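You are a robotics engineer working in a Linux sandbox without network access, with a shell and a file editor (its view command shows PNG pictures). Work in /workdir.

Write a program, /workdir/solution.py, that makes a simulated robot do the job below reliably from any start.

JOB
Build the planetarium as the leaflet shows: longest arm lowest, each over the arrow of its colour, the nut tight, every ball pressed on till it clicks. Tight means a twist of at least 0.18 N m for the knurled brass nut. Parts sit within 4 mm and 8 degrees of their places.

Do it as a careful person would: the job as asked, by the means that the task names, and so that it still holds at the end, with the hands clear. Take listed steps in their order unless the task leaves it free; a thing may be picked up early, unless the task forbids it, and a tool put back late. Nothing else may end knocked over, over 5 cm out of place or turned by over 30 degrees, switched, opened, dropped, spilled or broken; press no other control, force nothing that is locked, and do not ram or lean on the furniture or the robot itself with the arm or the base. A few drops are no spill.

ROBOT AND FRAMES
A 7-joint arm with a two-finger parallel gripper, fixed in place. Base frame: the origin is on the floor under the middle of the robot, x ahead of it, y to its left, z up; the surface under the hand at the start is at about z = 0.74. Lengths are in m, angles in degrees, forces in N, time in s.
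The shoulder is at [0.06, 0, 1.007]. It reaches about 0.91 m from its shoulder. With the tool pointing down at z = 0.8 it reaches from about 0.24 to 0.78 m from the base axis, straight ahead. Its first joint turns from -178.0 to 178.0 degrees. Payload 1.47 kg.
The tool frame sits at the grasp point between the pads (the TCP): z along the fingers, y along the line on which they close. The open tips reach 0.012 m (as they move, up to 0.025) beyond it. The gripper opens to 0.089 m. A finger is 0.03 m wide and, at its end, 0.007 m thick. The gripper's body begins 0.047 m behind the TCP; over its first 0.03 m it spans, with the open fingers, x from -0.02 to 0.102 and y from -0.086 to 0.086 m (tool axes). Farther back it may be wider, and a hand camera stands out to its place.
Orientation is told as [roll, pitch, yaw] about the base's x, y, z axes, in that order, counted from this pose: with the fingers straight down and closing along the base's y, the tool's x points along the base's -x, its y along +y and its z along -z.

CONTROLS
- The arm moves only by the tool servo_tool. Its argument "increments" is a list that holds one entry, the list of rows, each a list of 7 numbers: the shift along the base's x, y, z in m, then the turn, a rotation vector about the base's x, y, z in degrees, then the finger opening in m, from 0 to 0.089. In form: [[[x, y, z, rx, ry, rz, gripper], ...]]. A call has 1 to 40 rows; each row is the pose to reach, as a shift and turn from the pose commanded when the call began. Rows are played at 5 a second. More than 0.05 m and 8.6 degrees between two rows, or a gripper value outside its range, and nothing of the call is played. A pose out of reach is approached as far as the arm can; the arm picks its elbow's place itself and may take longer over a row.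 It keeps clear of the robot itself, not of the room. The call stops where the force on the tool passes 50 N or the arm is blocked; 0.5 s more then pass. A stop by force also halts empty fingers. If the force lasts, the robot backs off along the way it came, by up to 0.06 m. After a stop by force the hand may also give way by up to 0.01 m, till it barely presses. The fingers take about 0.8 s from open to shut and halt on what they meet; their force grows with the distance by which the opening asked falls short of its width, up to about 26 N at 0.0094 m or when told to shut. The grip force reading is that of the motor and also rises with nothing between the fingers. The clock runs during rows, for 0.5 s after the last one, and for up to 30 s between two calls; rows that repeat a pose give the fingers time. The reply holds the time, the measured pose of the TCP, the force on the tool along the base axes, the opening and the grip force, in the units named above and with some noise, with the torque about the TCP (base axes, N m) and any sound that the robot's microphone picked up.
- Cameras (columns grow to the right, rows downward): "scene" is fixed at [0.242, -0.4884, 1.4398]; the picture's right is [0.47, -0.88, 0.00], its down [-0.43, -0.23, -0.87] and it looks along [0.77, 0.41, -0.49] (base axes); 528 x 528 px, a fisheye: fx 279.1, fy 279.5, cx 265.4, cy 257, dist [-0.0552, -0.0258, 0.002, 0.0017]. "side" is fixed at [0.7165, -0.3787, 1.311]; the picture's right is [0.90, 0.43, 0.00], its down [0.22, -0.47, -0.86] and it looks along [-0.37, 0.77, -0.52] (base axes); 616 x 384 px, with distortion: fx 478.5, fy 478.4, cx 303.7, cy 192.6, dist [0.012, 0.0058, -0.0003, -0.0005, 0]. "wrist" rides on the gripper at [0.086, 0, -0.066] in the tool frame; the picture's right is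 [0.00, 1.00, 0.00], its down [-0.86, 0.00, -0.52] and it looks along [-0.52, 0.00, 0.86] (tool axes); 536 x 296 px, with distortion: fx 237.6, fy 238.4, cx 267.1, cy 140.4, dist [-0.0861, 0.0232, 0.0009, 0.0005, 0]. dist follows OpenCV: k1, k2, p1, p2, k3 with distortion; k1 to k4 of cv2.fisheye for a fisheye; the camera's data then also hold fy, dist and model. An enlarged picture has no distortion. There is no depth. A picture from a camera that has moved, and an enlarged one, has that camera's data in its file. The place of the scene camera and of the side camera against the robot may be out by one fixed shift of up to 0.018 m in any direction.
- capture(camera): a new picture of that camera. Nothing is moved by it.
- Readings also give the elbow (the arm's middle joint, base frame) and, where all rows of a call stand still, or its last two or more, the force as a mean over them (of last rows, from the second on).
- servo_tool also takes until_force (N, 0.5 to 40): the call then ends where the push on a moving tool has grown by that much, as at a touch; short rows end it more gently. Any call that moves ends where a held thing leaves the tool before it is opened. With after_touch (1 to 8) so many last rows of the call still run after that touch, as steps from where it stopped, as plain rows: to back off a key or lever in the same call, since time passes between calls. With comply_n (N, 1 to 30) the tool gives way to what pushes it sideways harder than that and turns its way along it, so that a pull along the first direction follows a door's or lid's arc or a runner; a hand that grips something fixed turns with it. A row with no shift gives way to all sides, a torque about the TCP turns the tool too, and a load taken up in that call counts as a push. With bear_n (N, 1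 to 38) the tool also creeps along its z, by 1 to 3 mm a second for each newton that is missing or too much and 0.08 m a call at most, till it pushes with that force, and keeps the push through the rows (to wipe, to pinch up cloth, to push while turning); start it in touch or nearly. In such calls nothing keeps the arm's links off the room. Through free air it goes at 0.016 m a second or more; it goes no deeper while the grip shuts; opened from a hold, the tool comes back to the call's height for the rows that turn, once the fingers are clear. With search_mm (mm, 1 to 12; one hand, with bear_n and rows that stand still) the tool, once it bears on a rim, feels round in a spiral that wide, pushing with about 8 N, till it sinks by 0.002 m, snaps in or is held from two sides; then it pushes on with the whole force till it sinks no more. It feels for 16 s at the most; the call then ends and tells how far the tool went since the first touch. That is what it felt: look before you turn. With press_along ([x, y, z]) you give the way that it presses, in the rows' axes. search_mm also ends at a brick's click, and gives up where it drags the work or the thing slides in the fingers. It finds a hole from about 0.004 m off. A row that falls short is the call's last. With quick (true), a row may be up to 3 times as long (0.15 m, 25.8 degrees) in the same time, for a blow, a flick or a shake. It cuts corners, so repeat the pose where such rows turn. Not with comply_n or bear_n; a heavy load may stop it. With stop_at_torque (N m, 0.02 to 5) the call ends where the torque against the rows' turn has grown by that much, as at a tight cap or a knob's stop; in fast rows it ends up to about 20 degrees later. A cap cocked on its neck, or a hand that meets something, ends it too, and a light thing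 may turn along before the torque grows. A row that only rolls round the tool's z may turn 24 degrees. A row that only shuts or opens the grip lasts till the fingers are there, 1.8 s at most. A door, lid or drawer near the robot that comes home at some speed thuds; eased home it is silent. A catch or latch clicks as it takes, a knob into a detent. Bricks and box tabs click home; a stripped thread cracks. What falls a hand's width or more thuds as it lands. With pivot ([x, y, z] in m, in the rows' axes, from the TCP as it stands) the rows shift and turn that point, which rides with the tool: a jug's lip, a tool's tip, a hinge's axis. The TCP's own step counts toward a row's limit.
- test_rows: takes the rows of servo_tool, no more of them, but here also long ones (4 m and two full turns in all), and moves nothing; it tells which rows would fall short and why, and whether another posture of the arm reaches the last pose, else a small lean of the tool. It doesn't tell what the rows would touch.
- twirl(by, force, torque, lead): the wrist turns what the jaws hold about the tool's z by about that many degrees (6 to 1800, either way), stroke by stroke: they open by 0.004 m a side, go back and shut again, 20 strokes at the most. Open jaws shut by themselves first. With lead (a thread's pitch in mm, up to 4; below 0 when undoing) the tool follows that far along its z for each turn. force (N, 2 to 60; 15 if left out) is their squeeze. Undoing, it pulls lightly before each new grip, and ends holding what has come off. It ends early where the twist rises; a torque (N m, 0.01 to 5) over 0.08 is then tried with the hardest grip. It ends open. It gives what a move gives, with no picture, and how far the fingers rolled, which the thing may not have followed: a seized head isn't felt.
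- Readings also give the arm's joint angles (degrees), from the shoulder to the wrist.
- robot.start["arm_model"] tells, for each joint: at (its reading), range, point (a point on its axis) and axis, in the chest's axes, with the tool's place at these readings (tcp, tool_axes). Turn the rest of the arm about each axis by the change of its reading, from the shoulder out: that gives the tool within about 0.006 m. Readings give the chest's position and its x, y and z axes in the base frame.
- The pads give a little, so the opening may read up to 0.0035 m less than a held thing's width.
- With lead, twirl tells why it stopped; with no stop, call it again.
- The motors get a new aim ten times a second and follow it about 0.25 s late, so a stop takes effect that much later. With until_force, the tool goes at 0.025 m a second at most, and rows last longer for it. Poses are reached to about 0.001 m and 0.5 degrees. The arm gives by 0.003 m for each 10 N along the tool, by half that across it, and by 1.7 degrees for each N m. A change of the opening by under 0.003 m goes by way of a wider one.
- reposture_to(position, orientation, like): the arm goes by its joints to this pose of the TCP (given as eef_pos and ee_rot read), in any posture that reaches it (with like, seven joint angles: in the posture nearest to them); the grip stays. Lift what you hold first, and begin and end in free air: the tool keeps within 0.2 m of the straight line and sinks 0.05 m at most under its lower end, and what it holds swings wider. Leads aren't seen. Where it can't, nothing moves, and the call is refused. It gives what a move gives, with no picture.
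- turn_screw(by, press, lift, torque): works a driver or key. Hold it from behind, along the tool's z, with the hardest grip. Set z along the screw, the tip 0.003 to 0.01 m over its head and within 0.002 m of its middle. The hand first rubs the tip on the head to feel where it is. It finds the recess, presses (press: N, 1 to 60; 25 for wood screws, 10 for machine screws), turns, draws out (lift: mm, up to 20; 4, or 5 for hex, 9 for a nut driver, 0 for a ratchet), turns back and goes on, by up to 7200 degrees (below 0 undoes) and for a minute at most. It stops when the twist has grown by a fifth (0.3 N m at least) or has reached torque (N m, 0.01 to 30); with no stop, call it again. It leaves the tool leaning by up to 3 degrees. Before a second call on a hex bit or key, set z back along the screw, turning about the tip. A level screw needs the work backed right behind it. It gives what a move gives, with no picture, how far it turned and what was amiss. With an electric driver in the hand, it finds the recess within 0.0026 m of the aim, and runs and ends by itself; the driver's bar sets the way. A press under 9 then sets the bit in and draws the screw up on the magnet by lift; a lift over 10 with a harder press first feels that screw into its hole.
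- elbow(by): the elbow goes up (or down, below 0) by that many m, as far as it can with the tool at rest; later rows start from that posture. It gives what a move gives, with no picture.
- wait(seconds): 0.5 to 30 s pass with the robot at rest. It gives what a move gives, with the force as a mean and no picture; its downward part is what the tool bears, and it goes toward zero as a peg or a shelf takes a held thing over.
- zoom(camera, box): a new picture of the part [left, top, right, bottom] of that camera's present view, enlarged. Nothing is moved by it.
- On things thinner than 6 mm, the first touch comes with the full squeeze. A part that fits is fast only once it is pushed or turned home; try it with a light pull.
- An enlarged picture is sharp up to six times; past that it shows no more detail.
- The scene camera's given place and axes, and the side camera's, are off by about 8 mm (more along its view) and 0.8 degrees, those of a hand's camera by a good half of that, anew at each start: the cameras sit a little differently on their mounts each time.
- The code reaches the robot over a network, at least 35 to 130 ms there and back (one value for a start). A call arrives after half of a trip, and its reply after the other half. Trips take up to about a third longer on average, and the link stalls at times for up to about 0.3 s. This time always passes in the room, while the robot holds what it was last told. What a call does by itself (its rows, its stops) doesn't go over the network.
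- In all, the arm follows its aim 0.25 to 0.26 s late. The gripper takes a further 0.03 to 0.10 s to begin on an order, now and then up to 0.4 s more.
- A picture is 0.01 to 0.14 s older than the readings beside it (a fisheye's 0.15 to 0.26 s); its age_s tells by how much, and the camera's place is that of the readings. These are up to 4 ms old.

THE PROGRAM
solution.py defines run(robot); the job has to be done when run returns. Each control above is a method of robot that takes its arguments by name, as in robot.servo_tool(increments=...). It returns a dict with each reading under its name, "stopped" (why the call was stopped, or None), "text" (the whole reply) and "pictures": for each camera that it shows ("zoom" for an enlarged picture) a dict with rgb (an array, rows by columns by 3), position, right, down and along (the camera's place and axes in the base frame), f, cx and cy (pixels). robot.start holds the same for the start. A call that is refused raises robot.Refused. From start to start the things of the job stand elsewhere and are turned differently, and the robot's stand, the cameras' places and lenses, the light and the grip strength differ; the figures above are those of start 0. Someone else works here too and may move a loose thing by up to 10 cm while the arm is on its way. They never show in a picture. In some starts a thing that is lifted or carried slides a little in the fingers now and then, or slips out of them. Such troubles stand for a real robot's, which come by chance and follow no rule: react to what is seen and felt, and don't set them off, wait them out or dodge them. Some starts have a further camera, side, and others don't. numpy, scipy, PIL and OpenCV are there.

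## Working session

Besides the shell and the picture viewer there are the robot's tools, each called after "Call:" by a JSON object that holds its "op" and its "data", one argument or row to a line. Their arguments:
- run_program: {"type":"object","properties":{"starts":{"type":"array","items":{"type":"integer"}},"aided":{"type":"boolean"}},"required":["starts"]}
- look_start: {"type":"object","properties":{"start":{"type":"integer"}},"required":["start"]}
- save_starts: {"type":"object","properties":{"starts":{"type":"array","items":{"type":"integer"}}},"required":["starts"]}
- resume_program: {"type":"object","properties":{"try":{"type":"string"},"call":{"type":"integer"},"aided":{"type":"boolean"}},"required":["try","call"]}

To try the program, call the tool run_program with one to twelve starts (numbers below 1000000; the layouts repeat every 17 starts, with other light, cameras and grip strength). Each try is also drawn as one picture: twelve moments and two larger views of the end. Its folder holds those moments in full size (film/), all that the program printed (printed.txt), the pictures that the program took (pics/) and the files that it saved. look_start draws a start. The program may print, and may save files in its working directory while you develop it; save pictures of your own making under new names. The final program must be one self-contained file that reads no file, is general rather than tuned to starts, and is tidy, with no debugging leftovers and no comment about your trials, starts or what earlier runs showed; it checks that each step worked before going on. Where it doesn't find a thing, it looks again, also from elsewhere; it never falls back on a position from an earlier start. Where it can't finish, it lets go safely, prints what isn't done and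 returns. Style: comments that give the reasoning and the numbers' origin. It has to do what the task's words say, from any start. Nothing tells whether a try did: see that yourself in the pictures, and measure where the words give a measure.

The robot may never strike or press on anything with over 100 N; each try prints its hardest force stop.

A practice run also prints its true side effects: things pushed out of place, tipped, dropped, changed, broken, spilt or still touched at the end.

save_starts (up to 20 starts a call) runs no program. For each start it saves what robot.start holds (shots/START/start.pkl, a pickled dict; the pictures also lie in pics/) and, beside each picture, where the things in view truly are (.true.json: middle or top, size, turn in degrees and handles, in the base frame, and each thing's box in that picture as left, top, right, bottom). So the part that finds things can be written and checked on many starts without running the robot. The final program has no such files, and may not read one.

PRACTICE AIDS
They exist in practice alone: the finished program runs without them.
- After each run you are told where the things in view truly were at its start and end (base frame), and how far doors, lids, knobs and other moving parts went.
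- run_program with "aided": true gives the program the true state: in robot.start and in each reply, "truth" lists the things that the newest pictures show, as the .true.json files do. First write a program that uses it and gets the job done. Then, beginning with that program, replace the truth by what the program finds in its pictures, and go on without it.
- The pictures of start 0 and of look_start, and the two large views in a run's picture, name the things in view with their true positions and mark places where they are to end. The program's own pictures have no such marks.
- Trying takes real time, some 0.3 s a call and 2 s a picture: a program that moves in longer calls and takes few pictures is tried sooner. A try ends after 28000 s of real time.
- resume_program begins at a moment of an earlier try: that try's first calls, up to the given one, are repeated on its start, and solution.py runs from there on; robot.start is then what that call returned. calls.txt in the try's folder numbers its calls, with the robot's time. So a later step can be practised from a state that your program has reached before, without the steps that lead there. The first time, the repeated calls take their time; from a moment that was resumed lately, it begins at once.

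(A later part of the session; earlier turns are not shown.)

```bash
cd /workdir; cat src/00_head.py src/10_geometry.py src/15_parts.py src/20_robot.py
```

```text
"""Builds the planetarium in the order of its leaflet.

Everything is found with the hand camera. Its mounting error is first measured on the
star chart's arrows. A sweep over the table then gives a map of the parts and of what is
in the way. Each part is looked at again just before it is gripped, measured in the hand,
and brought down on its place with a limit on the force.
"""
from itertools import islice, product

import cv2
import numpy as np
from scipy import ndimage
from scipy.spatial import ConvexHull
from scipy.spatial.transform import Rotation

X, Y, Z = np.eye(3)


class Trouble(Exception):
    """A step did not work out; the message says which."""


# ------------------------------------------------------------------ geometry
# Lengths are in mm and angles in degrees; poses are 4 x 4 matrices.

def rot(vector):
    return Rotation.from_rotvec(np.radians(vector)).as_matrix()


def rotvec(matrix):
    return np.degrees(Rotation.from_matrix(matrix).as_rotvec())


def pose(turn=np.eye(3), place=(0, 0, 0)):
    T = np.eye(4)
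    T[:3, :3], T[:3, 3] = turn, place
    return T


def inverse(T):
    return pose(T[:3, :3].T, -T[:3, :3].T @ T[:3, 3])


def apply(T, points):
    return np.asarray(points, float) @ T[:3, :3].T + T[:3, 3]


def shifted(T, by):
    return pose(T[:3, :3], T[:3, 3] + by)


def norm(v):
    return np.linalg.norm(v, axis=-1)


def unit(v):
    return v / np.maximum(norm(v), 1e-12)[..., None]


def either_way(*amounts):
    return [0] + [sign * amount for amount in amounts for sign in (1, -1)]


def wrap(angle):
    return (angle + 180) % 360 - 180


def bearing(v):
    return np.degrees(np.arctan2(v[..., 1], v[..., 0]))


def heading(angle):
    a = np.radians(angle)
    return np.stack([np.cos(a), np.sin(a), np.zeros_like(a)], -1)


def angle_between(a, b):
    return np.degrees(np.arccos(np.clip((unit(a) * unit(b)).sum(-1), -1, 1)))


def tilt_of(T):
    return angle_between(T[:3, 2], Z)


def swing(a, b):
    """The shortest turn that takes direction a to direction b."""
    axis = np.cross(a, b)
    if norm(axis) < 1e-9:
        axis = np.cross(a, X if abs(unit(a)[0]) < 0.9 else Y)
    return rot(unit(axis) * angle_between(a, b))


def apart(A, B):
    """Distance and angle between two poses."""
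    return norm(A[:3, 3] - B[:3, 3]), norm(rotvec(B[:3, :3] @ A[:3, :3].T))


def between(A, B, share):
    turn = rot(share * rotvec(B[:3, :3] @ A[:3, :3].T)) @ A[:3, :3]
    return pose(turn, A[:3, 3] + share * (B[:3, 3] - A[:3, 3]))


def pointing_down(yaw, lean=0):
    """Tool axes with the camera on the side opposite to yaw. A positive lean swings
    the hand away from its camera's side, so that the camera looks more steeply down."""
    return rot(yaw * Z) @ rot(lean * Y) @ np.diag([-1., 1., -1.])


def circle(radius, z=0., x=0., y=0., n=48):
    return radius * heading(np.arange(n) * 360 / n) + (x, y, z)


def cylinder(radius, low, high, x=0., y=0.):
    return np.vstack([circle(radius, low, x, y), circle(radius, high, x, y)])


def corners(x0, x1, y0, y1, z0, z1):
    return np.array([[x, y, z] for x in (x0, x1) for y in (y0, y1) for z in (z0, z1)], float)


def beads(a, b, radius, spacing=None):
    """A rod as a row of spheres (x, y, z, radius), for clearance sums."""
    a, b = np.asarray(a, float), np.asarray(b, float)
    n = int(np.ceil(norm(b - a) / (spacing or radius))) + 1
    return with_radius(np.linspace(a, b, n), radius)


def with_radius(points, radius):
    points = np.atleast_2d(points)
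    return np.column_stack([points, np.full(len(points), radius)])


def moved(T, spheres):
    return np.column_stack([apply(T, spheres[:, :3]), spheres[:, 3]])



# ------------------------------------------------------------------ the kit
# Sizes were measured in enlarged pictures. A part has solids (convex point sets, whose
# outlines show in a picture), marks (polygons on its faces) and beads (for clearance).

ARMS = ("blue", "teal", "yellow", "orange", "red", "green", "white", "brown")   # longest first
ARROWS = ("green", "blue", "orange", "white", "teal", "red", "brown", "yellow")  # anticlockwise
RADIUS = {"sun": 24, "red": 9, "green": 11, "white": 10.5, "brown": 8, "moon": 6.5,     # in the leaflet's order
          "blue": 12.5, "teal": 13, "yellow": 16, "orange": 19}
CHART, COLLAR, POST_TOP = 18, 34, 138.5     # heights over the table
HUB = 12                                    # height of an arm's hub, and of the nut's rim
RISER = 7                                   # thickness of the rod that carries a pin
TRAY_FLOOR, TRAY_RIM = 6, 8.5

# A hue is the red and the blue share of a colour, in per cent; shadows hardly change it.
# These were measured with the white balance that gives the arrows the hues listed here.
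ARROW_HUE = {"green": (28.1, 23), "blue": (24.2, 47.9), "orange": (55.1, 13.6), "white": (38.6, 26.9),
             "teal": (21.9, 35.3), "red": (60.9, 16.9), "brown": (48.6, 19.3), "yellow": (48.9, 12.6)}
ARM_HUE = {"blue": (25, 47), "teal": (24.5, 35), "yellow": (49, 12.7), "orange": (54, 15),
           "red": (65, 14), "green": (26, 22.4), "white": (38.3, 27.3), "brown": (50, 17.5)}
# The balls are patterned, so each has a range of hues.
BALL_HUE = {"sun": ((56, 10), (61, 5)), "orange": ((45, 21), (57.5, 11)), "yellow": ((50.3, 12), (52, 10)),
            "teal": ((25.5, 34), (20, 37)), "blue": ((26.5, 43), (24.4, 46.5)), "green": ((23, 36), (27, 21)),
            "white": ((39.3, 26.5), (41, 24.5)), "red": ((61, 16.5), (67.5, 12.2)),
            "brown": ((48.8, 19.2), (52, 16)), "moon": ((37.8, 28.7), (36.5, 30.2))}
WOOD, SLATE, PAPER = (43.8, 22.5), (36.9, 31.1), (38.2, 27.8)


class Part:
    """top is the radius and height of the circle by which a part is known from above."""
    pose = None         # on the table or on the model
    grip = None         # in the tool frame, while it is held
    seated = False
    oriented = False    # whether it has been seen which way a ball's stub points
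    tumbled = False     # whether it may have fallen or been knocked, and so lie in any attitude
    ups = (Z,)          # roughly which of its directions may point up when it lies on level ground
    graze = 1.2         # how far the fingertips keep off the ground when they take it
    slant = 5           # so many degrees of tilt at setting down weigh as one unit of a plan's cost
    length, hole = 0, 0             # of an arm's beam; the radius of the opening through it
    merit, leads = 1., ()           # how surely it was seen, and where else it may be
    ruled_out = np.empty((0, 4))    # spheres in which a close look did not find it
    shapes, marks = (), ()
    placed = None, None             # the last pose for which the beads were placed, and the result
    roughness = 0.7     # how far its edges may lie off those of the model, in a good fit

    def solids(self, eye):
        return self.shapes

    def cover(self, eye):
        """What of it hides other things."""
        return self.solids(eye)

    def spheres(self):
        if self.placed[0] is not self.pose:
            self.placed = self.pose, moved(self.pose, self.beads)
        return self.placed[1]

    def height(self, turn):
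        """Of its origin, when it touches level ground in that attitude."""
        return -(np.vstack(self.shapes) @ turn[2]).min()

    def skin(self):
        """Points spread evenly and in no order over its surface, and the normals there."""
        hulls, random = [ConvexHull(solid) for solid in self.shapes], np.random.default_rng(0)
        faces = np.vstack([hull.points[hull.simplices] for hull in hulls])
        areas = norm(np.cross(faces[:, 1] - faces[:, 0], faces[:, 2] - faces[:, 0]))
        chosen = random.choice(len(faces), 500, p=areas / areas.sum())
        points = (random.dirichlet((1, 1, 1), 500)[..., None] * faces[chosen]).sum(1)
        normals = np.vstack([hull.equations[:, :3] for hull in hulls])[chosen]
        outer = np.all([((points + normals / 2) @ hull.equations[:, :3].T + hull.equations[:, 3]).max(1) > 0 for hull in hulls], 0)
        outer &= norm(points[:, :2]) >= self.hole
        return points[outer], normals[outer]

    def attitudes(self):
        """The turns in which it rests: near each of the ups, the one with its middle lowest."""
        body = np.vstack(self.shapes) - self.beads[:, :3].mean(0)
        cones = [directions(1.5, up, 27) for up in self.ups[1:]]
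        return [np.eye(3)] + [swing(cone[(body @ cone.T).min(0).argmax()], Z) for cone in cones]

    def holds(self):
        """Where it can be pinched: cost, point, closing direction, width, and how far past the point the tips go."""
        radius, height = self.top
        return [(6 * abs(way @ self.pose[2, :3]), 0.6 * height * Z, way, 2 * radius, 6) for way in self.diameters()]

    def diameters(self):
        """Directions across a round part's axis, in its own frame, starting from the level one."""
        up = self.pose[2, :3]
        turns = range(0, 180, 15) if norm(up[:2]) < 0.17 else (0, 8, -8, 20, -20)
        return [rot(turn * Z) @ unit(np.cross(Z, up) + 1e-6 * X) for turn in turns]


class Chart(Part):
    """The base: origin on the table under the post, x towards the green arrow."""
    name = "star chart"
    arrow = np.array([[56.96, -14.27, CHART], [83.26, 0, CHART], [56.96, 14.27, CHART]])
    beads = with_radius(np.vstack([circle(r, 4, n=r // 2) for r in (22, 37, 52, 67, 80)]), 12)

    def __init__(self):
        self.marks = [self.arrow @ rot(45 * k * Z).T for k in range(8)]

    def cover(self, eye):
        return self.marks


class Post(Part):
    name = "post"
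    shapes = (cylinder(22, CHART, 26), cylinder(14, CHART, COLLAR),
              corners(-5, 5, -5, 5, COLLAR, 126.4), cylinder(4, 126, POST_TOP))
    beads = np.vstack([beads((0, 0, COLLAR), (0, 0, 123), 7, 4), beads((0, 0, 128), (0, 0, POST_TOP - 3), 4),
                       with_radius(circle(13, 24, n=10), 10)])

    def __init__(self, chart):
        self.chart = chart

    @property
    def pose(self):
        return self.chart.pose


class Arm(Part):
    """Origin in the middle of the hub's underside, x along the beam."""
    ups, hole = (Z, Y, -Y, -Z), 6.5

    def __init__(self, colour):
        self.name, self.colour, self.level = colour + " arm", colour, ARMS.index(colour)
        self.length, self.hue, self.top = 146 - 15 * self.level, ARM_HUE[colour], (14, HUB)
        self.arrow = 45 * ARROWS.index(colour)
        # The risers bring all planets' pins to one height. A pin is given by its foot.
        self.pins = {colour: np.array([self.length, 0, 100. - HUB * self.level])}
        # The beam comes in pieces, so that one which passes behind the camera can be left out.
        self.shapes = [cylinder(14, 0, HUB)]
        self.shapes += [corners(x, min(x + 62, self.length + 5), -5, 5, 1, 7) for x in range(10, self.length, 55)]
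        self.beads = [with_radius(circle(8, 6, n=10), 6.5)]
        self.beads += [beads((14, y, 4), (self.length + 3, y, 4), 3.5, 5) for y in (-2, 2)]
        if colour == "green":
            self.pins["moon"] = np.array([self.length, 29, 44.])
            self.shapes.append(corners(self.length - 5, self.length + 5, 0, 34, 1, 7))
            self.beads.append(beads((self.length, 0, 4), (self.length, 30, 4), 5.3, 4))
        for x, y, z in self.pins.values():
            self.shapes += [cylinder(RISER / 2, 7, z, x, y),
                            np.vstack([cylinder(1.75, z, z + 4.8, x, y), circle(0.8, z + 6, x, y)])]
            self.beads.append(beads((x, y, 7), (x, y, z + 3), 3.8))
        self.beads = np.vstack(self.beads)
        # The square hole is cut so that the arm points along its arrow.
        self.marks = [circle(5.2 * 2 ** 0.5, HUB, n=4) @ rot((45 - self.arrow) * Z).T]

    def holds(self):
        """The hub is best: it gives the deepest hold, and a push from the post goes straight through it.
        The others are for an arm that lies far out, among other things or overturned."""
        length = self.length
        holds = [(abs(turn) / 60, 8 * Z, heading(90 + turn), 28, 6.8) for turn in (0, 20, -20, 40, -40)]
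        holds += [(1, (r, 0, 6), Y, 10, 5) for r in (47, 31, 70, 96, 125) if r < length - 4]
        holds += [(2, (x, y, min(z - 1, 24)), heading(turn), RISER, 6) for x, y, z in self.pins.values()
                  for turn in range(0, 180, 30)]
        if tilt_of(self.pose) < 30:
            return holds
        holds += [(1, (0, 0, 6), Z, HUB, 10)] + [(1, (r, 0, 4), Z, 6, 8) for r in (47, 70, 96) if r < length - 20]
        holds += [(1, (length, 24, 4), X, 10, 6)] * ("moon" in self.pins)
        level = self.diameters()[0]
        level = level * np.sign(level[0]) if abs(level[0]) > 0.9 else X
        holds += [(1.5, (x, y, min(z - 1, 24)), level, RISER, 6) for x, y, z in self.pins.values()]
        holds += [(0, (length + 5, 0, 4) - (length + 19) / 2 * level, level, length + 19, 8)] * (length < 60)      # end to end
        # Only if the fingers close along the beam can a lean of the hand roll it upright.
        return [(cost + 8 * abs(way[1]), point, way, *rest) for cost, point, way, *rest in holds]


class Nut(Part):
    """Origin in the middle of its underside."""
    name, hue, top, roughness = "nut", ((51.3, 12), (55, 7.6)), (15, HUB), 1.6     # it is fluted
    pins, ups = {"sun": np.array([0, 0, 19.5])}, (Z, X, X - Z)
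    shapes = (cylinder(14.7, 0, HUB), cylinder(6, HUB, 19.5), cylinder(1.75, 19.5, 24.5))
    beads = np.vstack([with_radius(circle(8.5, 6, n=10), 7), with_radius((0, 0, 18), 7)])


class Ring(Part):
    """Origin in the middle of its underside."""
    name, hue, top, hole = "ring", (43, 22.5), (28, 4), 16.5
    shapes = (cylinder(28, 0, 4),)
    marks = (circle(16.5, 4),)
    beads = with_radius(circle(24, 2, n=30), 4.5)
    graze = 0           # lying flat, it leaves the pads little to hold


class Ball(Part):
    """Origin at the centre; the stub with the hole points along -z, once that has been seen."""
    slant = 12

    def __init__(self, colour):
        self.colour, self.radius, self.hue = colour, RADIUS[colour], BALL_HUE[colour]
        self.top = (self.radius, 0)
        self.name = colour if colour in ("sun", "moon") else colour + " planet"
        self.depth = np.sqrt(self.radius ** 2 - 25) + 4     # from the centre to the stub's end
        self.shapes = [cylinder(5, -self.depth, 4 - self.depth)]
        self.beads = np.array([[0, 0, 0, self.radius], [0, 0, 4 - self.depth, 5]])
        # Circles round the stub's axis: radius, how far out, and whether their face looks out or back.
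        self.rims = [(5, self.depth, 1), (2.2, self.depth, 1)]
        self.girth = self.radius, 0                         # the widest place, and how far below the centre
        if colour == "yellow":                              # has a flange for the ring
            self.rims += [(18.5, 4.3, 1), (18.5, 2, -1)]
            self.girth = 18.5, 3.1
            self.shapes.append(cylinder(18.5, -4.3, -2))
            self.top = (17.5, 0)
            self.beads = np.vstack([self.beads, with_radius(circle(15.5, -3.1, n=16), 3)])

    def solids(self, eye):
        share = (self.radius / norm(eye)) ** 2
        limb = circle(self.radius * np.sqrt(1 - share), n=72) @ swing(Z, eye).T + share * eye
        return [limb] + self.shapes if self.oriented else [limb]

    def skin(self):
        normals = np.random.default_rng(0).permutation(directions(14))
        return self.radius * normals, normals

    def height(self, turn):
        return max(self.radius, super().height(turn))

    def holds(self):
        """Best is to close across the stub's axis, so that leaning the hand can right the ball.
        The other holds serve only to bring it out of a tight spot."""
        radius, below = self.girth
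        up = self.pose[2, :3]
        ways = [heading(yaw) for yaw in range(0, 180, 15)] if norm(up[:2]) < 0.17 else [
            rot(turn * up) @ unit(np.cross(Z, up)) for turn in (0, 8, -8, 20, -20, 35, -35, 50, -50)]
        return [(6 * abs(way[2]), -below * Z, way, 2 * radius, min(0.5 * self.radius + 3, 10)) for way in ways
                if abs(way[2]) < 0.7]


class Tray(Part):
    """A shallow tray; origin on the table under its middle, x along its longer side."""

    def __init__(self, name, width, pegs):
        self.name, self.half = name, np.array([145, width / 2])
        x, y = self.half
        self.marks = [np.array([[-x, -y, 8], [x, -y, 8], [x, y, 8], [-x, y, 8]])]
        self.beads = np.reshape([[(x, y, 8, 6.5), (x, y, 17, 2.5)] for x, y in pegs], (-1, 4))


class Leaflet(Part):
    """Origin in the middle of its lower edge; it leans back along y."""
    name = "leaflet"
    slope = np.array([0, np.cos(np.radians(62)), np.sin(np.radians(62))])
    marks = (np.array([-205 * X, 205 * X, 205 * X + 300 * slope, -205 * X + 300 * slope]),)
    beads = with_radius(np.arange(-210, 211, 15)[:, None] * X + 12 * np.cross(slope, X), 15)
    beads = (beads + np.outer(np.arange(10, 311, 15), [*slope, 0])[:, None]).reshape(-1, 4)

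    def cover(self, eye):
        """In tiles, since a solid hides all that is farther than its nearest corner."""
        tile = np.array([0 * X, 62 * X, 62 * X + 50 * self.slope, 50 * self.slope])
        return [tile + x * X + up * self.slope for x in range(-217, 217, 62) for up in range(0, 300, 50)]


class Heap(Part):
    """Something of unknown shape, to be kept clear of."""
    pose = np.eye(4)

    def __init__(self, merit):
        self.merit = merit
        self.clear()

    def clear(self):
        self.beads = np.empty((0, 4))

    def enter(self, spheres):
        self.beads = np.vstack([self.beads, spheres])

    def spheres(self):
        return self.beads

# ------------------------------------------------------------------ the robot

OPEN = 89.
# The hand camera's nominal place in the tool frame (columns: right, down, along).
MOUNT = pose(rot(-31.09 * Y) @ rot(90 * Z), (86.4, 0, -66.3))


def finger_reach(gap):
    """How far the tips lie beyond the TCP: each finger swings on 55 mm links,
    which gives the stated 12 mm when open and 25 mm at most."""
    return np.sqrt(55 ** 2 - (gap / 2 - 9) ** 2) - 30


def hand_boxes(gap):
    """The hand as boxes (x0, x1, y0, y1, z0, z1) in the tool frame, from the stated
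    sizes and from pictures of it. The first four are the fingers."""
    g, tip = gap / 2, finger_reach(gap)
    elbow = 54 + 0.36 * gap
    side = [(-16, 16, g, g + 7, tip - 42, tip), (-10, 10, g + 7, g + 14, tip - 42, tip - 11),
            (-17, 17, min(g, 14), g + 22, -60, tip - 40), (-17, 17, g + 22, g + 36, -70, tip - 52),
            (-10, 10, 40, elbow, -100, tip - 58)]
    boxes = [b for x0, x1, y0, y1, z0, z1 in side
             for b in ((x0, x1, y0, y1, z0, z1), (x0, x1, -y1, -y0, z0, z1))]
    return np.array(boxes + [
        (-22, 31, -53, 53, -77, -47), (-38, 38, -53, 53, -150, -77),     # body
        (-57, -25, -19, 19, -118, -76),                                  # box on its back
        (68, 104, -16, 16, -86, -48),                                    # camera
        (55, 75, -7, 7, -106, -78), (35, 55, -7, 7, -125, -95),          # its stick
        (-48, 48, -55, 55, -290, -150)], float)                          # wrist


class Chain:
    """The arm's kinematics, from robot.start, for many postures at once."""

    def __init__(self, start):
        model = start["arm_model"]
        chest = pose(np.array(start["chest axes"]).T, 1000 * np.array(start["chest position"]))
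        self.points = apply(chest, 1000 * np.array(model["point"]))
        self.axes = unit(np.array(model["axis"]) @ chest[:3, :3].T)
        self.at = np.array(model["at"], float)
        self.tool = chest @ pose(rot(rotvec(np.array(model["tool_axes"]).T)),
                                 1000 * np.array(model["tcp"]))
        self.shoulder = self.points[0]
        # Plans keep 10 degrees off every stop. They also keep the elbow bent and the
        # wrist short of straight, where the joints would have to race.
        self.low, self.high = np.array(model["range"], float).T + [[10], [-10]]
        self.low[3], self.low[5] = 28, 8

    def forward(self, joints):
        """Tool poses, and each joint's point and axis."""
        n = len(joints)
        R, p = np.tile(np.eye(3), (n, 1, 1)), np.zeros((n, 3))
        points, axes = np.empty((n, 7, 3)), np.empty((n, 7, 3))
        turns = rot(((joints - self.at)[..., None] * self.axes).reshape(-1, 3)).reshape(n, 7, 3, 3)
        for j, (point, axis) in enumerate(zip(self.points, self.axes)):
            points[:, j], axes[:, j] = R @ point + p, R @ axis
            R = R @ turns[:, j]
            p = points[:, j] - R @ point
        T = np.tile(np.eye(4), (n, 1, 1))
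        T[:, :3, :3], T[:, :3, 3] = R, p
        return T @ self.tool, points, axes

    def solve(self, goals, near=None):
        """Joint angles for each tool pose, with the elbow as upright as may be,
        and whether the pose is reached."""
        goals = np.asarray(goals).reshape(-1, 4, 4)
        if near is None:
            q = np.tile([0., 10, 0, 100, 0, 70, 0], (len(goals), 1))
            q[:, 0] = bearing(goals[:, :3, 3] - 250 * goals[:, :3, 2] - self.shoulder)
            upright = np.array([swing(T[:3, 2], -Z) @ T[:3, 0] for T in goals])
            q[:, 6] = wrap(q[:, 0] - bearing(upright))
        else:
            q = np.broadcast_to(near, (len(goals), 7))
        q = np.clip(q, self.low, self.high)
        for step in range(24):
            T, points, axes = self.forward(q)
            # 4 mm count as much as one degree.
            miss = np.hstack([(goals[:, :3, 3] - T[:, :3, 3]) / 4,
                              rotvec(goals[:, :3, :3] @ T[:, :3, :3].transpose(0, 2, 1))])
            J = np.concatenate([np.cross(axes, T[:, None, :3, 3] - points) * np.pi / 720, axes], 2)
            slope = (J @ miss[..., None])[..., 0]
            pull = 3e-3 if step < 17 else 0
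            slope[:, 2] -= pull * q[:, 2]
            held = ((q <= self.low) & (slope < 0)) | ((q >= self.high) & (slope > 0))
            damping = 2e-3 + 1e4 * held + pull * (np.arange(7) == 2)
            H = J @ J.transpose(0, 2, 1) + damping[:, :, None] * np.eye(7)
            change = np.linalg.solve(H, slope[..., None])[..., 0]
            change /= np.maximum(1, np.abs(change).max(1, keepdims=True) / 20)
            q = np.clip(q + change, self.low, self.high)
        return q, norm(miss) < 0.15

    @staticmethod
    def strain(joints):
        """0 for an easy posture; grows with a swung elbow, a stretched arm or a flat wrist."""
        q = np.atleast_2d(joints)
        return (np.abs(q[:, 2]) / 40 + np.maximum(0, 45 - q[:, 3]) / 20
                + np.maximum(0, 25 - q[:, 5]) / 15 + np.maximum(0, np.abs(q[:, 6]) - 140) / 40
                + np.maximum(0, q[:, 3] - 160) / 15)


class Hand:
    """The robot's controls, in absolute poses."""

    def __init__(self, robot):
        self.robot = robot
        self.chain = Chain(robot.start)
        self.heard = ""
        self.note(robot.start)
        self.aim = self.pose.copy()     # what the robot takes to be the commanded pose
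        self.opening = OPEN

    def note(self, reply):
        turn = Rotation.from_euler("xyz", reply["ee_rot"], degrees=True).as_matrix()
        self.pose = pose(turn @ pointing_down(0), 1000 * np.array(reply["eef_pos"]))
        self.joints = np.array(reply["joint angles"], float)
        self.gap = 1000 * reply["finger_gap"]
        self.force = np.array(reply.get("mean force", reply["force"]), float)
        self.stopped = reply["stopped"] or ""
        self.text = reply["text"]
        self.heard += self.text.partition("heard:")[2].partition("\n")[0]

    def heard_snap(self):
        return "snap" in self.heard or "click" in self.heard

    def rows(self, poses):
        rows, last = [], np.zeros(3)
        for T in poses:
            turn = rotvec(T[:3, :3] @ self.aim[:3, :3].T)
            # A path that is only tested may go on past half a turn.
            last = turn if norm(turn - last) < 180 else turn - 360 * unit(turn)
            rows.append([*((T - self.aim)[:3, 3] / 1000).tolist(), *last.tolist(), float(self.opening / 1000)])
        return [rows]

    def play(self, poses, opening=None, rest=1, **options):
        """Go through the poses, five a second. False if the robot stopped short."""
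        if opening is not None:
            self.opening = float(np.clip(opening, 0, OPEN))
        poses = list(poses) + [poses[-1]] * rest
        while poses:
            # A row is a turn from the call's start, so a call stays well under half a turn.
            far = [i for i, T in enumerate(poses) if apart(self.aim, T)[1] > 165]
            count = min([40] + far)
            now, poses = poses[:count], poses[count:]
            self.note(self.robot.servo_tool(increments=self.rows(now), **options))
            short = self.stopped or "out of reach" in self.text
            if short or "bear_n" in options:
                self.aim = self.pose.copy()
                return not short
            self.aim = now[-1].copy()
        return True

    def line(self, goal, step=20., opening=None, rest=1, **options):
        """A straight move, step mm a row."""
        distance, angle = apart(self.aim, goal)
        n = max(1, int(np.ceil(max(distance / step, angle / 7))))
        poses = [between(self.aim, goal, (i + 1) / n) for i in range(n)]
        return self.play(poses, opening, rest, **options)

    def reposture(self, goal, joints):
        """Go by the joints. A wide swing is made in parts, as the robot allows 0.2 m off the chord."""
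        count = int(np.abs(joints - self.joints)[0] / 70) + 1
        postures = np.linspace(self.joints, joints, count + 1)[1:]
        for T, like in zip([*self.chain.forward(postures)[0][:-1], goal], postures):
            angles = Rotation.from_matrix(T[:3, :3] @ pointing_down(0)).as_euler("xyz", degrees=True)
            try:
                self.note(self.robot.reposture_to(position=(T[:3, 3] / 1000).tolist(),
                                                  orientation=angles.tolist(), like=like.tolist()))
            except self.robot.Refused:
                return False
            log("  reposture", self.joints, np.abs(like - self.joints).max())
            self.aim = self.pose.copy() if self.stopped else T.copy()
            if self.stopped:
                return False
        return True

    def grip(self, opening):
        return self.play([self.aim], opening, rest=2)

    def twirl(self, **how):
        self.note(self.robot.twirl(**how))
        self.aim, self.opening = self.pose.copy(), self.gap

    def settle(self, goal, within, tries=6):
        """The joints stick and slip by some 0.5 mm at the tool, so close in on the
        goal by its reading; within is the sideways error that will do."""
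        for _ in range(tries):
            miss = goal[:3, 3] - self.pose[:3, 3]
            distance, angle = apart(self.pose, goal)
            if norm(miss[:2]) < within and distance < within + 0.8 and angle < 0.5:
                return True
            self.trim(0.7)
            self.line(goal, 5)
        return False

    def trim(self, share):
        """At rest in free air, a steady gap between aim and reading is an error of the aim."""
        self.aim = between(self.aim, self.pose, share)

    def wait(self, seconds=0.5):
        self.note(self.robot.wait(seconds=seconds))

    def reaches(self, poses):
        """The robot's own verdict on a path."""
        picks = np.unique(np.linspace(0, len(poses) - 1, min(len(poses), 12)).round().astype(int))
        try:
            reply = self.robot.test_rows(increments=self.rows([poses[i] for i in picks]))
        except self.robot.Refused:
            return True
        return "would fall short" not in reply["text"]
```

```bash
cd /workdir; cat src/60_grasp.py
```

```text
# ------------------------------------------------------------------ choosing a grip

class Grasp:
    """A tool pose that takes a part where it is so wide, and what speaks against it.
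    The fingers come down on it from rise mm higher, and go up as far with it."""

    def __init__(self, cost, tool, width):
        self.cost, self.tool, self.width = cost, tool, width
        self.opening, self.rise = OPEN, 42


def approach(tool, rise, back):
    """Poses on the way out from a tool pose: straight up, then back along the fingers."""
    path = [shifted(tool, h * Z) for h in np.linspace(0, rise, int(rise / 14) + 2)]
    return path + [shifted(path[-1], -d * tool[:3, 2]) for d in (back / 2, back) if back]


class Planner(Lookout):
    """Chooses grips and the poses in which parts are brought to their places."""

    def seat(self, part):
        """The part's pose in the finished model; for a round part, any turn about z will do."""
        if isinstance(part, Arm):
            return self.chart.pose @ pose(rot(part.arrow * Z), (COLLAR + HUB * part.level) * Z)
        if isinstance(part, Nut):
            return self.chart.pose @ pose(place=(COLLAR + HUB * len(ARMS)) * Z)
        if isinstance(part, Ring):
            return pose(place=self.seat(self.balls["yellow"])[:3, 3] - 1.7 * Z)
        carrier = self.carrier(part)
        T = carrier.pose if carrier.seated else self.seat(carrier)
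        return pose(place=apply(T, carrier.pins[part.colour]) + part.depth * Z)

    def rise(self, part):
        """How far over its seat a part is clear of what it goes on."""
        if isinstance(part, Arm):
            return POST_TOP - COLLAR - HUB * part.level
        return 20 if isinstance(part, Ring) else 8.5 if isinstance(part, Nut) else 6

    def pinch(self, cost, point, R, width, deep, asides, floor, graze):
        """Grips with the tool's axes R that have the point on the pads: deep mm from their
        tips, or less (down to 2) where the tips would come within graze of the ground
        or the floor given, and so many mm aside from their middle line. The best come first."""
        reach = finger_reach(width)
        tips = np.array([(x, side * (width / 2 + y), 0) for x in np.linspace(-16, 16, 5)
                         for y in (0, 5, 10, 14) for side in (-1, 1)])
        points = point + (tips + [[(-aside, 0, deep)] for aside in asides]) @ R.T
        lacks = np.maximum(0, (np.maximum(self.room.ground(points), floor) + graze - points[..., 2]).max(1)) / -R[2, 2]
        found = [Grasp(cost + abs(aside) / 15 + 3 * lack / deep, pose(R, point - R @ (aside, 0, reach - deep + lack)), width)
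                 for aside, lack in zip(asides, lacks) if deep - lack >= 2]
        return sorted(found, key=lambda grasp: grasp.cost)

    def clear_of(self, arm, tool, opening):
        """Whether the open hand keeps off an arm's own riser and beam."""
        rest = [name for name in self.room.things if name != arm.name]
        return self.room.clearance(tool, opening, rest, tips=12)[0] > 0.8

    def grasps(self, part):
        """The ways to take a part as it lies: each of its holds, with either finger
        on either side and the hand leaning one way or the other."""
        found, ball = [], isinstance(part, Ball)
        overturned = isinstance(part, Arm) and tilt_of(part.pose) > 20
        for cost, point, closing, width, deep in part.holds():
            closing = part.pose[:3, :3] @ closing
            if abs(closing[2]) > 0.5:
                continue
            # On the riser of an upright arm, the tips stay over the beam.
            floor = part.pose[2, 3] + 7.5 if width == RISER and not overturned else 0
            for y in (closing, -closing):
                z = unit(y[2] * y - Z)
                for lean in either_way(10, 20, 30, 40, 48) if ball else either_way(15, 33, 40, 48):
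                    R = np.column_stack([np.cross(y, z), y, z]) @ rot(lean * Y)
                    asides = either_way(5, 10, 12.5) if overturned else either_way(5, 10) if lean else (0,)
                    options = self.pinch(cost + abs(lean) / 60 + 3 * abs(y[2]), apply(part.pose, point), R, width, deep,
                                         asides, floor, part.graze)
                    found += islice((grasp for grasp in options if not overturned or self.clear_of(part, grasp.tool, width + 8)), 1 + ball)
        return found

    def rate(self, tools, width, rise, back, skip, margin=1.5):
        """For tool poses at which the fingers close or open: a cost (infinite where it can't be
        done with that margin, there or on the approach) and the opening to use."""
        room, chain = self.room, self.hand.chain
        paths = [approach(tool, rise, back) for tool in tools]
        joints, ok = chain.solve([path[0] for path in paths])
        over, ok_over = chain.solve([shifted(path[-1], 15 * Z) for path in paths], joints)
        ok &= ok_over
        costs, openings = np.full(len(tools), np.inf), np.zeros(len(tools))
        strain = np.maximum(chain.strain(joints), chain.strain(over))
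        for i in np.nonzero(ok)[0]:
            path = paths[i]
            shut = room.clearance(path, width, skip, tips=12, horizon=12).min()
            if shut < margin or room.arm_clearance(joints[i])[0] < 10:
                continue
            for spare in (7, 4):
                wide = min(width + 2 * spare, OPEN)
                least = min(shut, room.clearance(path, wide, skip, tips=12, horizon=12).min())
                cost = strain[i] + (12 - least) ** 2 / 25 + (7 - spare) / 6
                if least >= margin and cost < costs[i]:
                    costs[i], openings[i] = cost, wide
                if least >= 12:
                    break
        return costs, openings

    def placings(self, part, grip, width):
        """(cost, seat, opening) of the best way to bring a part held like this to its seat."""
        seat = self.seat(part)
        seats = [seat] if isinstance(part, Arm) else [seat @ pose(rot(spin * Z)) for spin in range(0, 360, 15)]
        tools = [T @ inverse(grip) for T in seats]
        lean = np.degrees(np.arcsin(np.clip(tools[0][2, 0], -1, 1)))
        # The nut is turned about the tool's axis, so it has to sit on that axis.
        off_axis = isinstance(part, Nut) and (tools[0][2, 2] > -0.997 or abs(grip[0, 3]) > 2)
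        out_of_sight = not -25 < grip[0, 3] < 60 or abs(grip[1, 3]) > 20
        # A plan keeps something in hand, since the grip will come out a little different.
        held = part.grip is not None
        if off_axis or out_of_sight or tools[0][2, 2] > -0.6 + 0.06 * held or abs(tools[0][2, 1]) > 0.3 + 0.06 * held:
            return np.inf, seat, OPEN
        costs, openings = self.rate(tools, width, self.rise(part) + 4, 24, [part.name], 0.3 if held else 2.5)
        if isinstance(part, Ball):
            # The camera sees the stub under a ball only if the hand leans to its side.
            costs += max(0, lean + 20) / 8 + max(0, -30 - lean) / 15
            hovering = [approach(tool, self.rise(part) + 4, 24)[-1] for tool in tools]
            costs += 4 * self.hidden(hovering, [apply(T, grip[:3, 3]) for T in hovering], part.radius + 6, [part.name])
            costs += 3 * self.hidden(hovering, [seat[:3, 3] - part.depth * Z] * len(tools), 8, [part.name, self.carrier(part).name])
        else:
            # A flat part's place in the hand is best seen from above, and an arm
            # held by its beam pivots if the hub catches on the post.
            costs += max(0, -lean) / 6 + 7 * (width < 20) + 7 * (width == RISER)
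        best = costs.argmin()
        return costs[best], seats[best], openings[best]

    def picks(self, part):
        """The grips for which the hand has room where the part lies, the best first."""
        options = self.grasps(part)
        for width in {grasp.width for grasp in options}:
            group = [grasp for grasp in options if grasp.width == width]
            costs, openings = self.rate([grasp.tool for grasp in group], width, 6, 0, [part.name])
            for grasp, cost, opening in zip(group, costs, openings):
                grasp.cost, grasp.opening = grasp.cost + cost, opening
        options = [grasp for grasp in options if np.isfinite(grasp.cost) and (
            not isinstance(part, Arm) or self.clear_of(part, grasp.tool, grasp.opening))]
        for grasp in options:
            load = moved(inverse(grasp.tool) @ part.pose, part.beads)
            rooms = self.room.clearance([shifted(grasp.tool, up * Z) for up in (6, 18, 30, 42, 65, 90)],
                                        grasp.opening, [part.name], load, 12, 12)
            least = rooms[1:].min()
            grasp.rise = 42 if least > min(rooms[0], 3) else 6
            grasp.cost += (12 - max(least, 0)) ** 2 / 40
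        return sorted(options, key=lambda grasp: grasp.cost)

    def passable(self, part, grasp):
        """Whether the open hand has a way to the grip, and a way from it with the part."""
        room, T, hover = self.room, part.pose, shifted(grasp.tool, grasp.rise * Z)
        if not self.hand.chain.solve(hover)[1][0] or room.way_out(hover, grasp.opening, None) is None:
            return False
        part.pose = None
        way = room.way_out(hover, grasp.width, moved(inverse(grasp.tool) @ T, part.beads))
        part.pose = T
        return way is not None

    def plan(self, part, picks):
        """The cheapest grip that serves both to take the part and to seat it, and its cost."""
        best, known, blocked = (np.inf, None), {}, 0
        for grasp in picks:
            if grasp.cost >= best[0] or blocked > 8:
                break
            grip = inverse(grasp.tool) @ part.pose
            # Grips that differ only by a turn about a round part's axis are seated alike.
            key = id(grasp) if isinstance(part, Arm) else (*np.round(grip[:3, 2] * 12), round(grip[0, 3] / 4))
            if key not in known:
                known[key] = self.placings(part, grip, grasp.width)[0]
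            if grasp.cost + known[key] < best[0]:
                if self.passable(part, grasp):
                    best = grasp.cost + known[key], grasp
                else:
                    blocked += 1
        return best

    def fenced_in(self, part):
        """Whether the parts that are fitted before it will leave the hand little room to take it."""
        earlier = {other: other.pose for other in self.parts[:self.parts.index(part)]}
        for other in earlier:
            other.pose = self.seat(other)
        model = np.vstack([other.spheres() for other in earlier])
        nearest = norm(part.spheres()[:, None, :2] - model[:, :2]).min()
        fenced = nearest < 110 and not any(grasp.cost < 4 and grasp.rise > 6 for grasp in self.picks(part))
        log("fenced", part.name, nearest, fenced)
        for other, T in earlier.items():
            other.pose = T
        return fenced

    def any_grip(self, part, picks):
        """The best grip for moving the part; if it is not upright, one in which a lean rights it most."""
        up = part.pose[:3, 2]
        picks = sorted(picks, key=lambda g: g.cost + angle_between(g.tool[:3, 2], -up) / part.slant + 8 * abs(g.tool[:3, 1] @ up))
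        return next((grasp for grasp in picks[:25] if self.passable(part, grasp)), None)

    def rests(self, part, width, spot):
        """(cost, pose) for ways to let go of the held part at a spot, the best upright.
        One that can't be righted in this grip is brought nearer to it."""
        found = []
        upright = np.degrees(np.arctan2(part.grip[0, 2], -part.grip[2, 2]))
        for lean in [upright] if abs(upright) < 35 else [*range(-50, 51, 10)] + [upright] * int(abs(upright) < 52):
            R = pointing_down(0, lean) @ part.grip[:3, :3]
            if tilt_of(R) < 9:
                R = swing(R[:, 2], Z) @ R
            # It falls the rest of the way if the fingertips are lower than it is.
            tips = corners(-16, 16, -width / 2 - 7, width / 2 + 7, 0, finger_reach(width))
            height = max(part.height(R), -(apply(inverse(part.grip), tips) @ R[2]).min())
            fall = (height - part.height(R)) / 4
            # A ball that is neither upright nor on its side would topple when let go.
            if isinstance(part, Ball) and tilt_of(R) > 1:
                fall = height - part.radius
            found += [(tilt_of(R) / part.slant + fall, pose(rot(yaw * Z) @ R, spot + height * Z)) for yaw in range(0, 360, 30)]
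        least = min(cost for cost, _ in found)
        return [(cost - least, T) for cost, T in found]

    def parking(self, part, width):
        """The pose at which to set the held part down for a better grip, and the opening there."""
        room = self.room
        spheres = np.vstack([room.spheres()] + [moved(self.seat(arm), arm.beads) for arm in self.arms.values()])
        free = np.array([(norm(spheres[:, :2] - spot[:2]) - spheres[:, 3]).min() for spot in self.spots])
        out = norm((self.spots - self.hand.chain.shoulder)[:, :2])
        costs = (np.abs(out - 500) / 100) ** 2 + np.maximum(0, 110 - free) / 25 + norm(self.spots - self.hand.pose[:3, 3]) / 250
        best, weighed = (np.inf, None, None), 0
        while costs.min() < best[0] - 3 and weighed < 10:
            spot, spot_cost = self.spots[costs.argmin()], costs.min()
            costs[norm(self.spots - spot) < 40] = np.inf
            rests = [(cost, T) for cost, T in self.rests(part, width, spot) if self.level(moved(T, part.beads), spot)]
            if not rests:
                continue
            weighed += best[1] is not None
            tools = [T @ inverse(part.grip) for _, T in rests]
            rated, openings = self.rate(tools, width, 27, 0, [])
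            rated += np.where(room.clearance(tools, width, horizon=1) < -1, np.inf, [cost for cost, _ in rests])
            for i in np.argsort(rated)[:2]:
                if spot_cost + rated[i] < best[0] - 3:
                    part.pose = rests[i][1]
                    # How an arm or a nut that is let go aslant will lie can't be foreseen.
                    steady = isinstance(part, Ball) or tilt_of(part.pose) < 1
                    total = spot_cost + rated[i] + (min(self.plan(part, self.picks(part))[0], 12) if steady else 0)
                    part.pose, weighed = None, weighed + 1
                    log("parking", spot, spot_cost, rated[i], total, tilt_of(rests[i][1]))
                    if total < best[0]:
                        best = total, rests[i][1], openings[i]
        return best[1:]

    def level(self, spheres, spot):
        """Whether spheres lie over free table or tray of the spot's height."""
        middle = spheres[:, :2].mean(0)
        reach = norm(spheres[:, :2] - middle).max() + 50
        others, spots = (near[norm(near[:, :2] - middle) < reach] for near in (self.room.spheres(), self.spots))
        return ((self.room.ground(spheres[:, :3] + circle(10, n=4)[:, None]) == spot[2]).all()
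                and norm(spheres[:, None, :2] - spots[:, :2]).min(1).max() < 35
                and (norm(spheres[:, None, :3] - others[:, :3]) - others[:, 3] - spheres[:, 3:] > 12).all())
```

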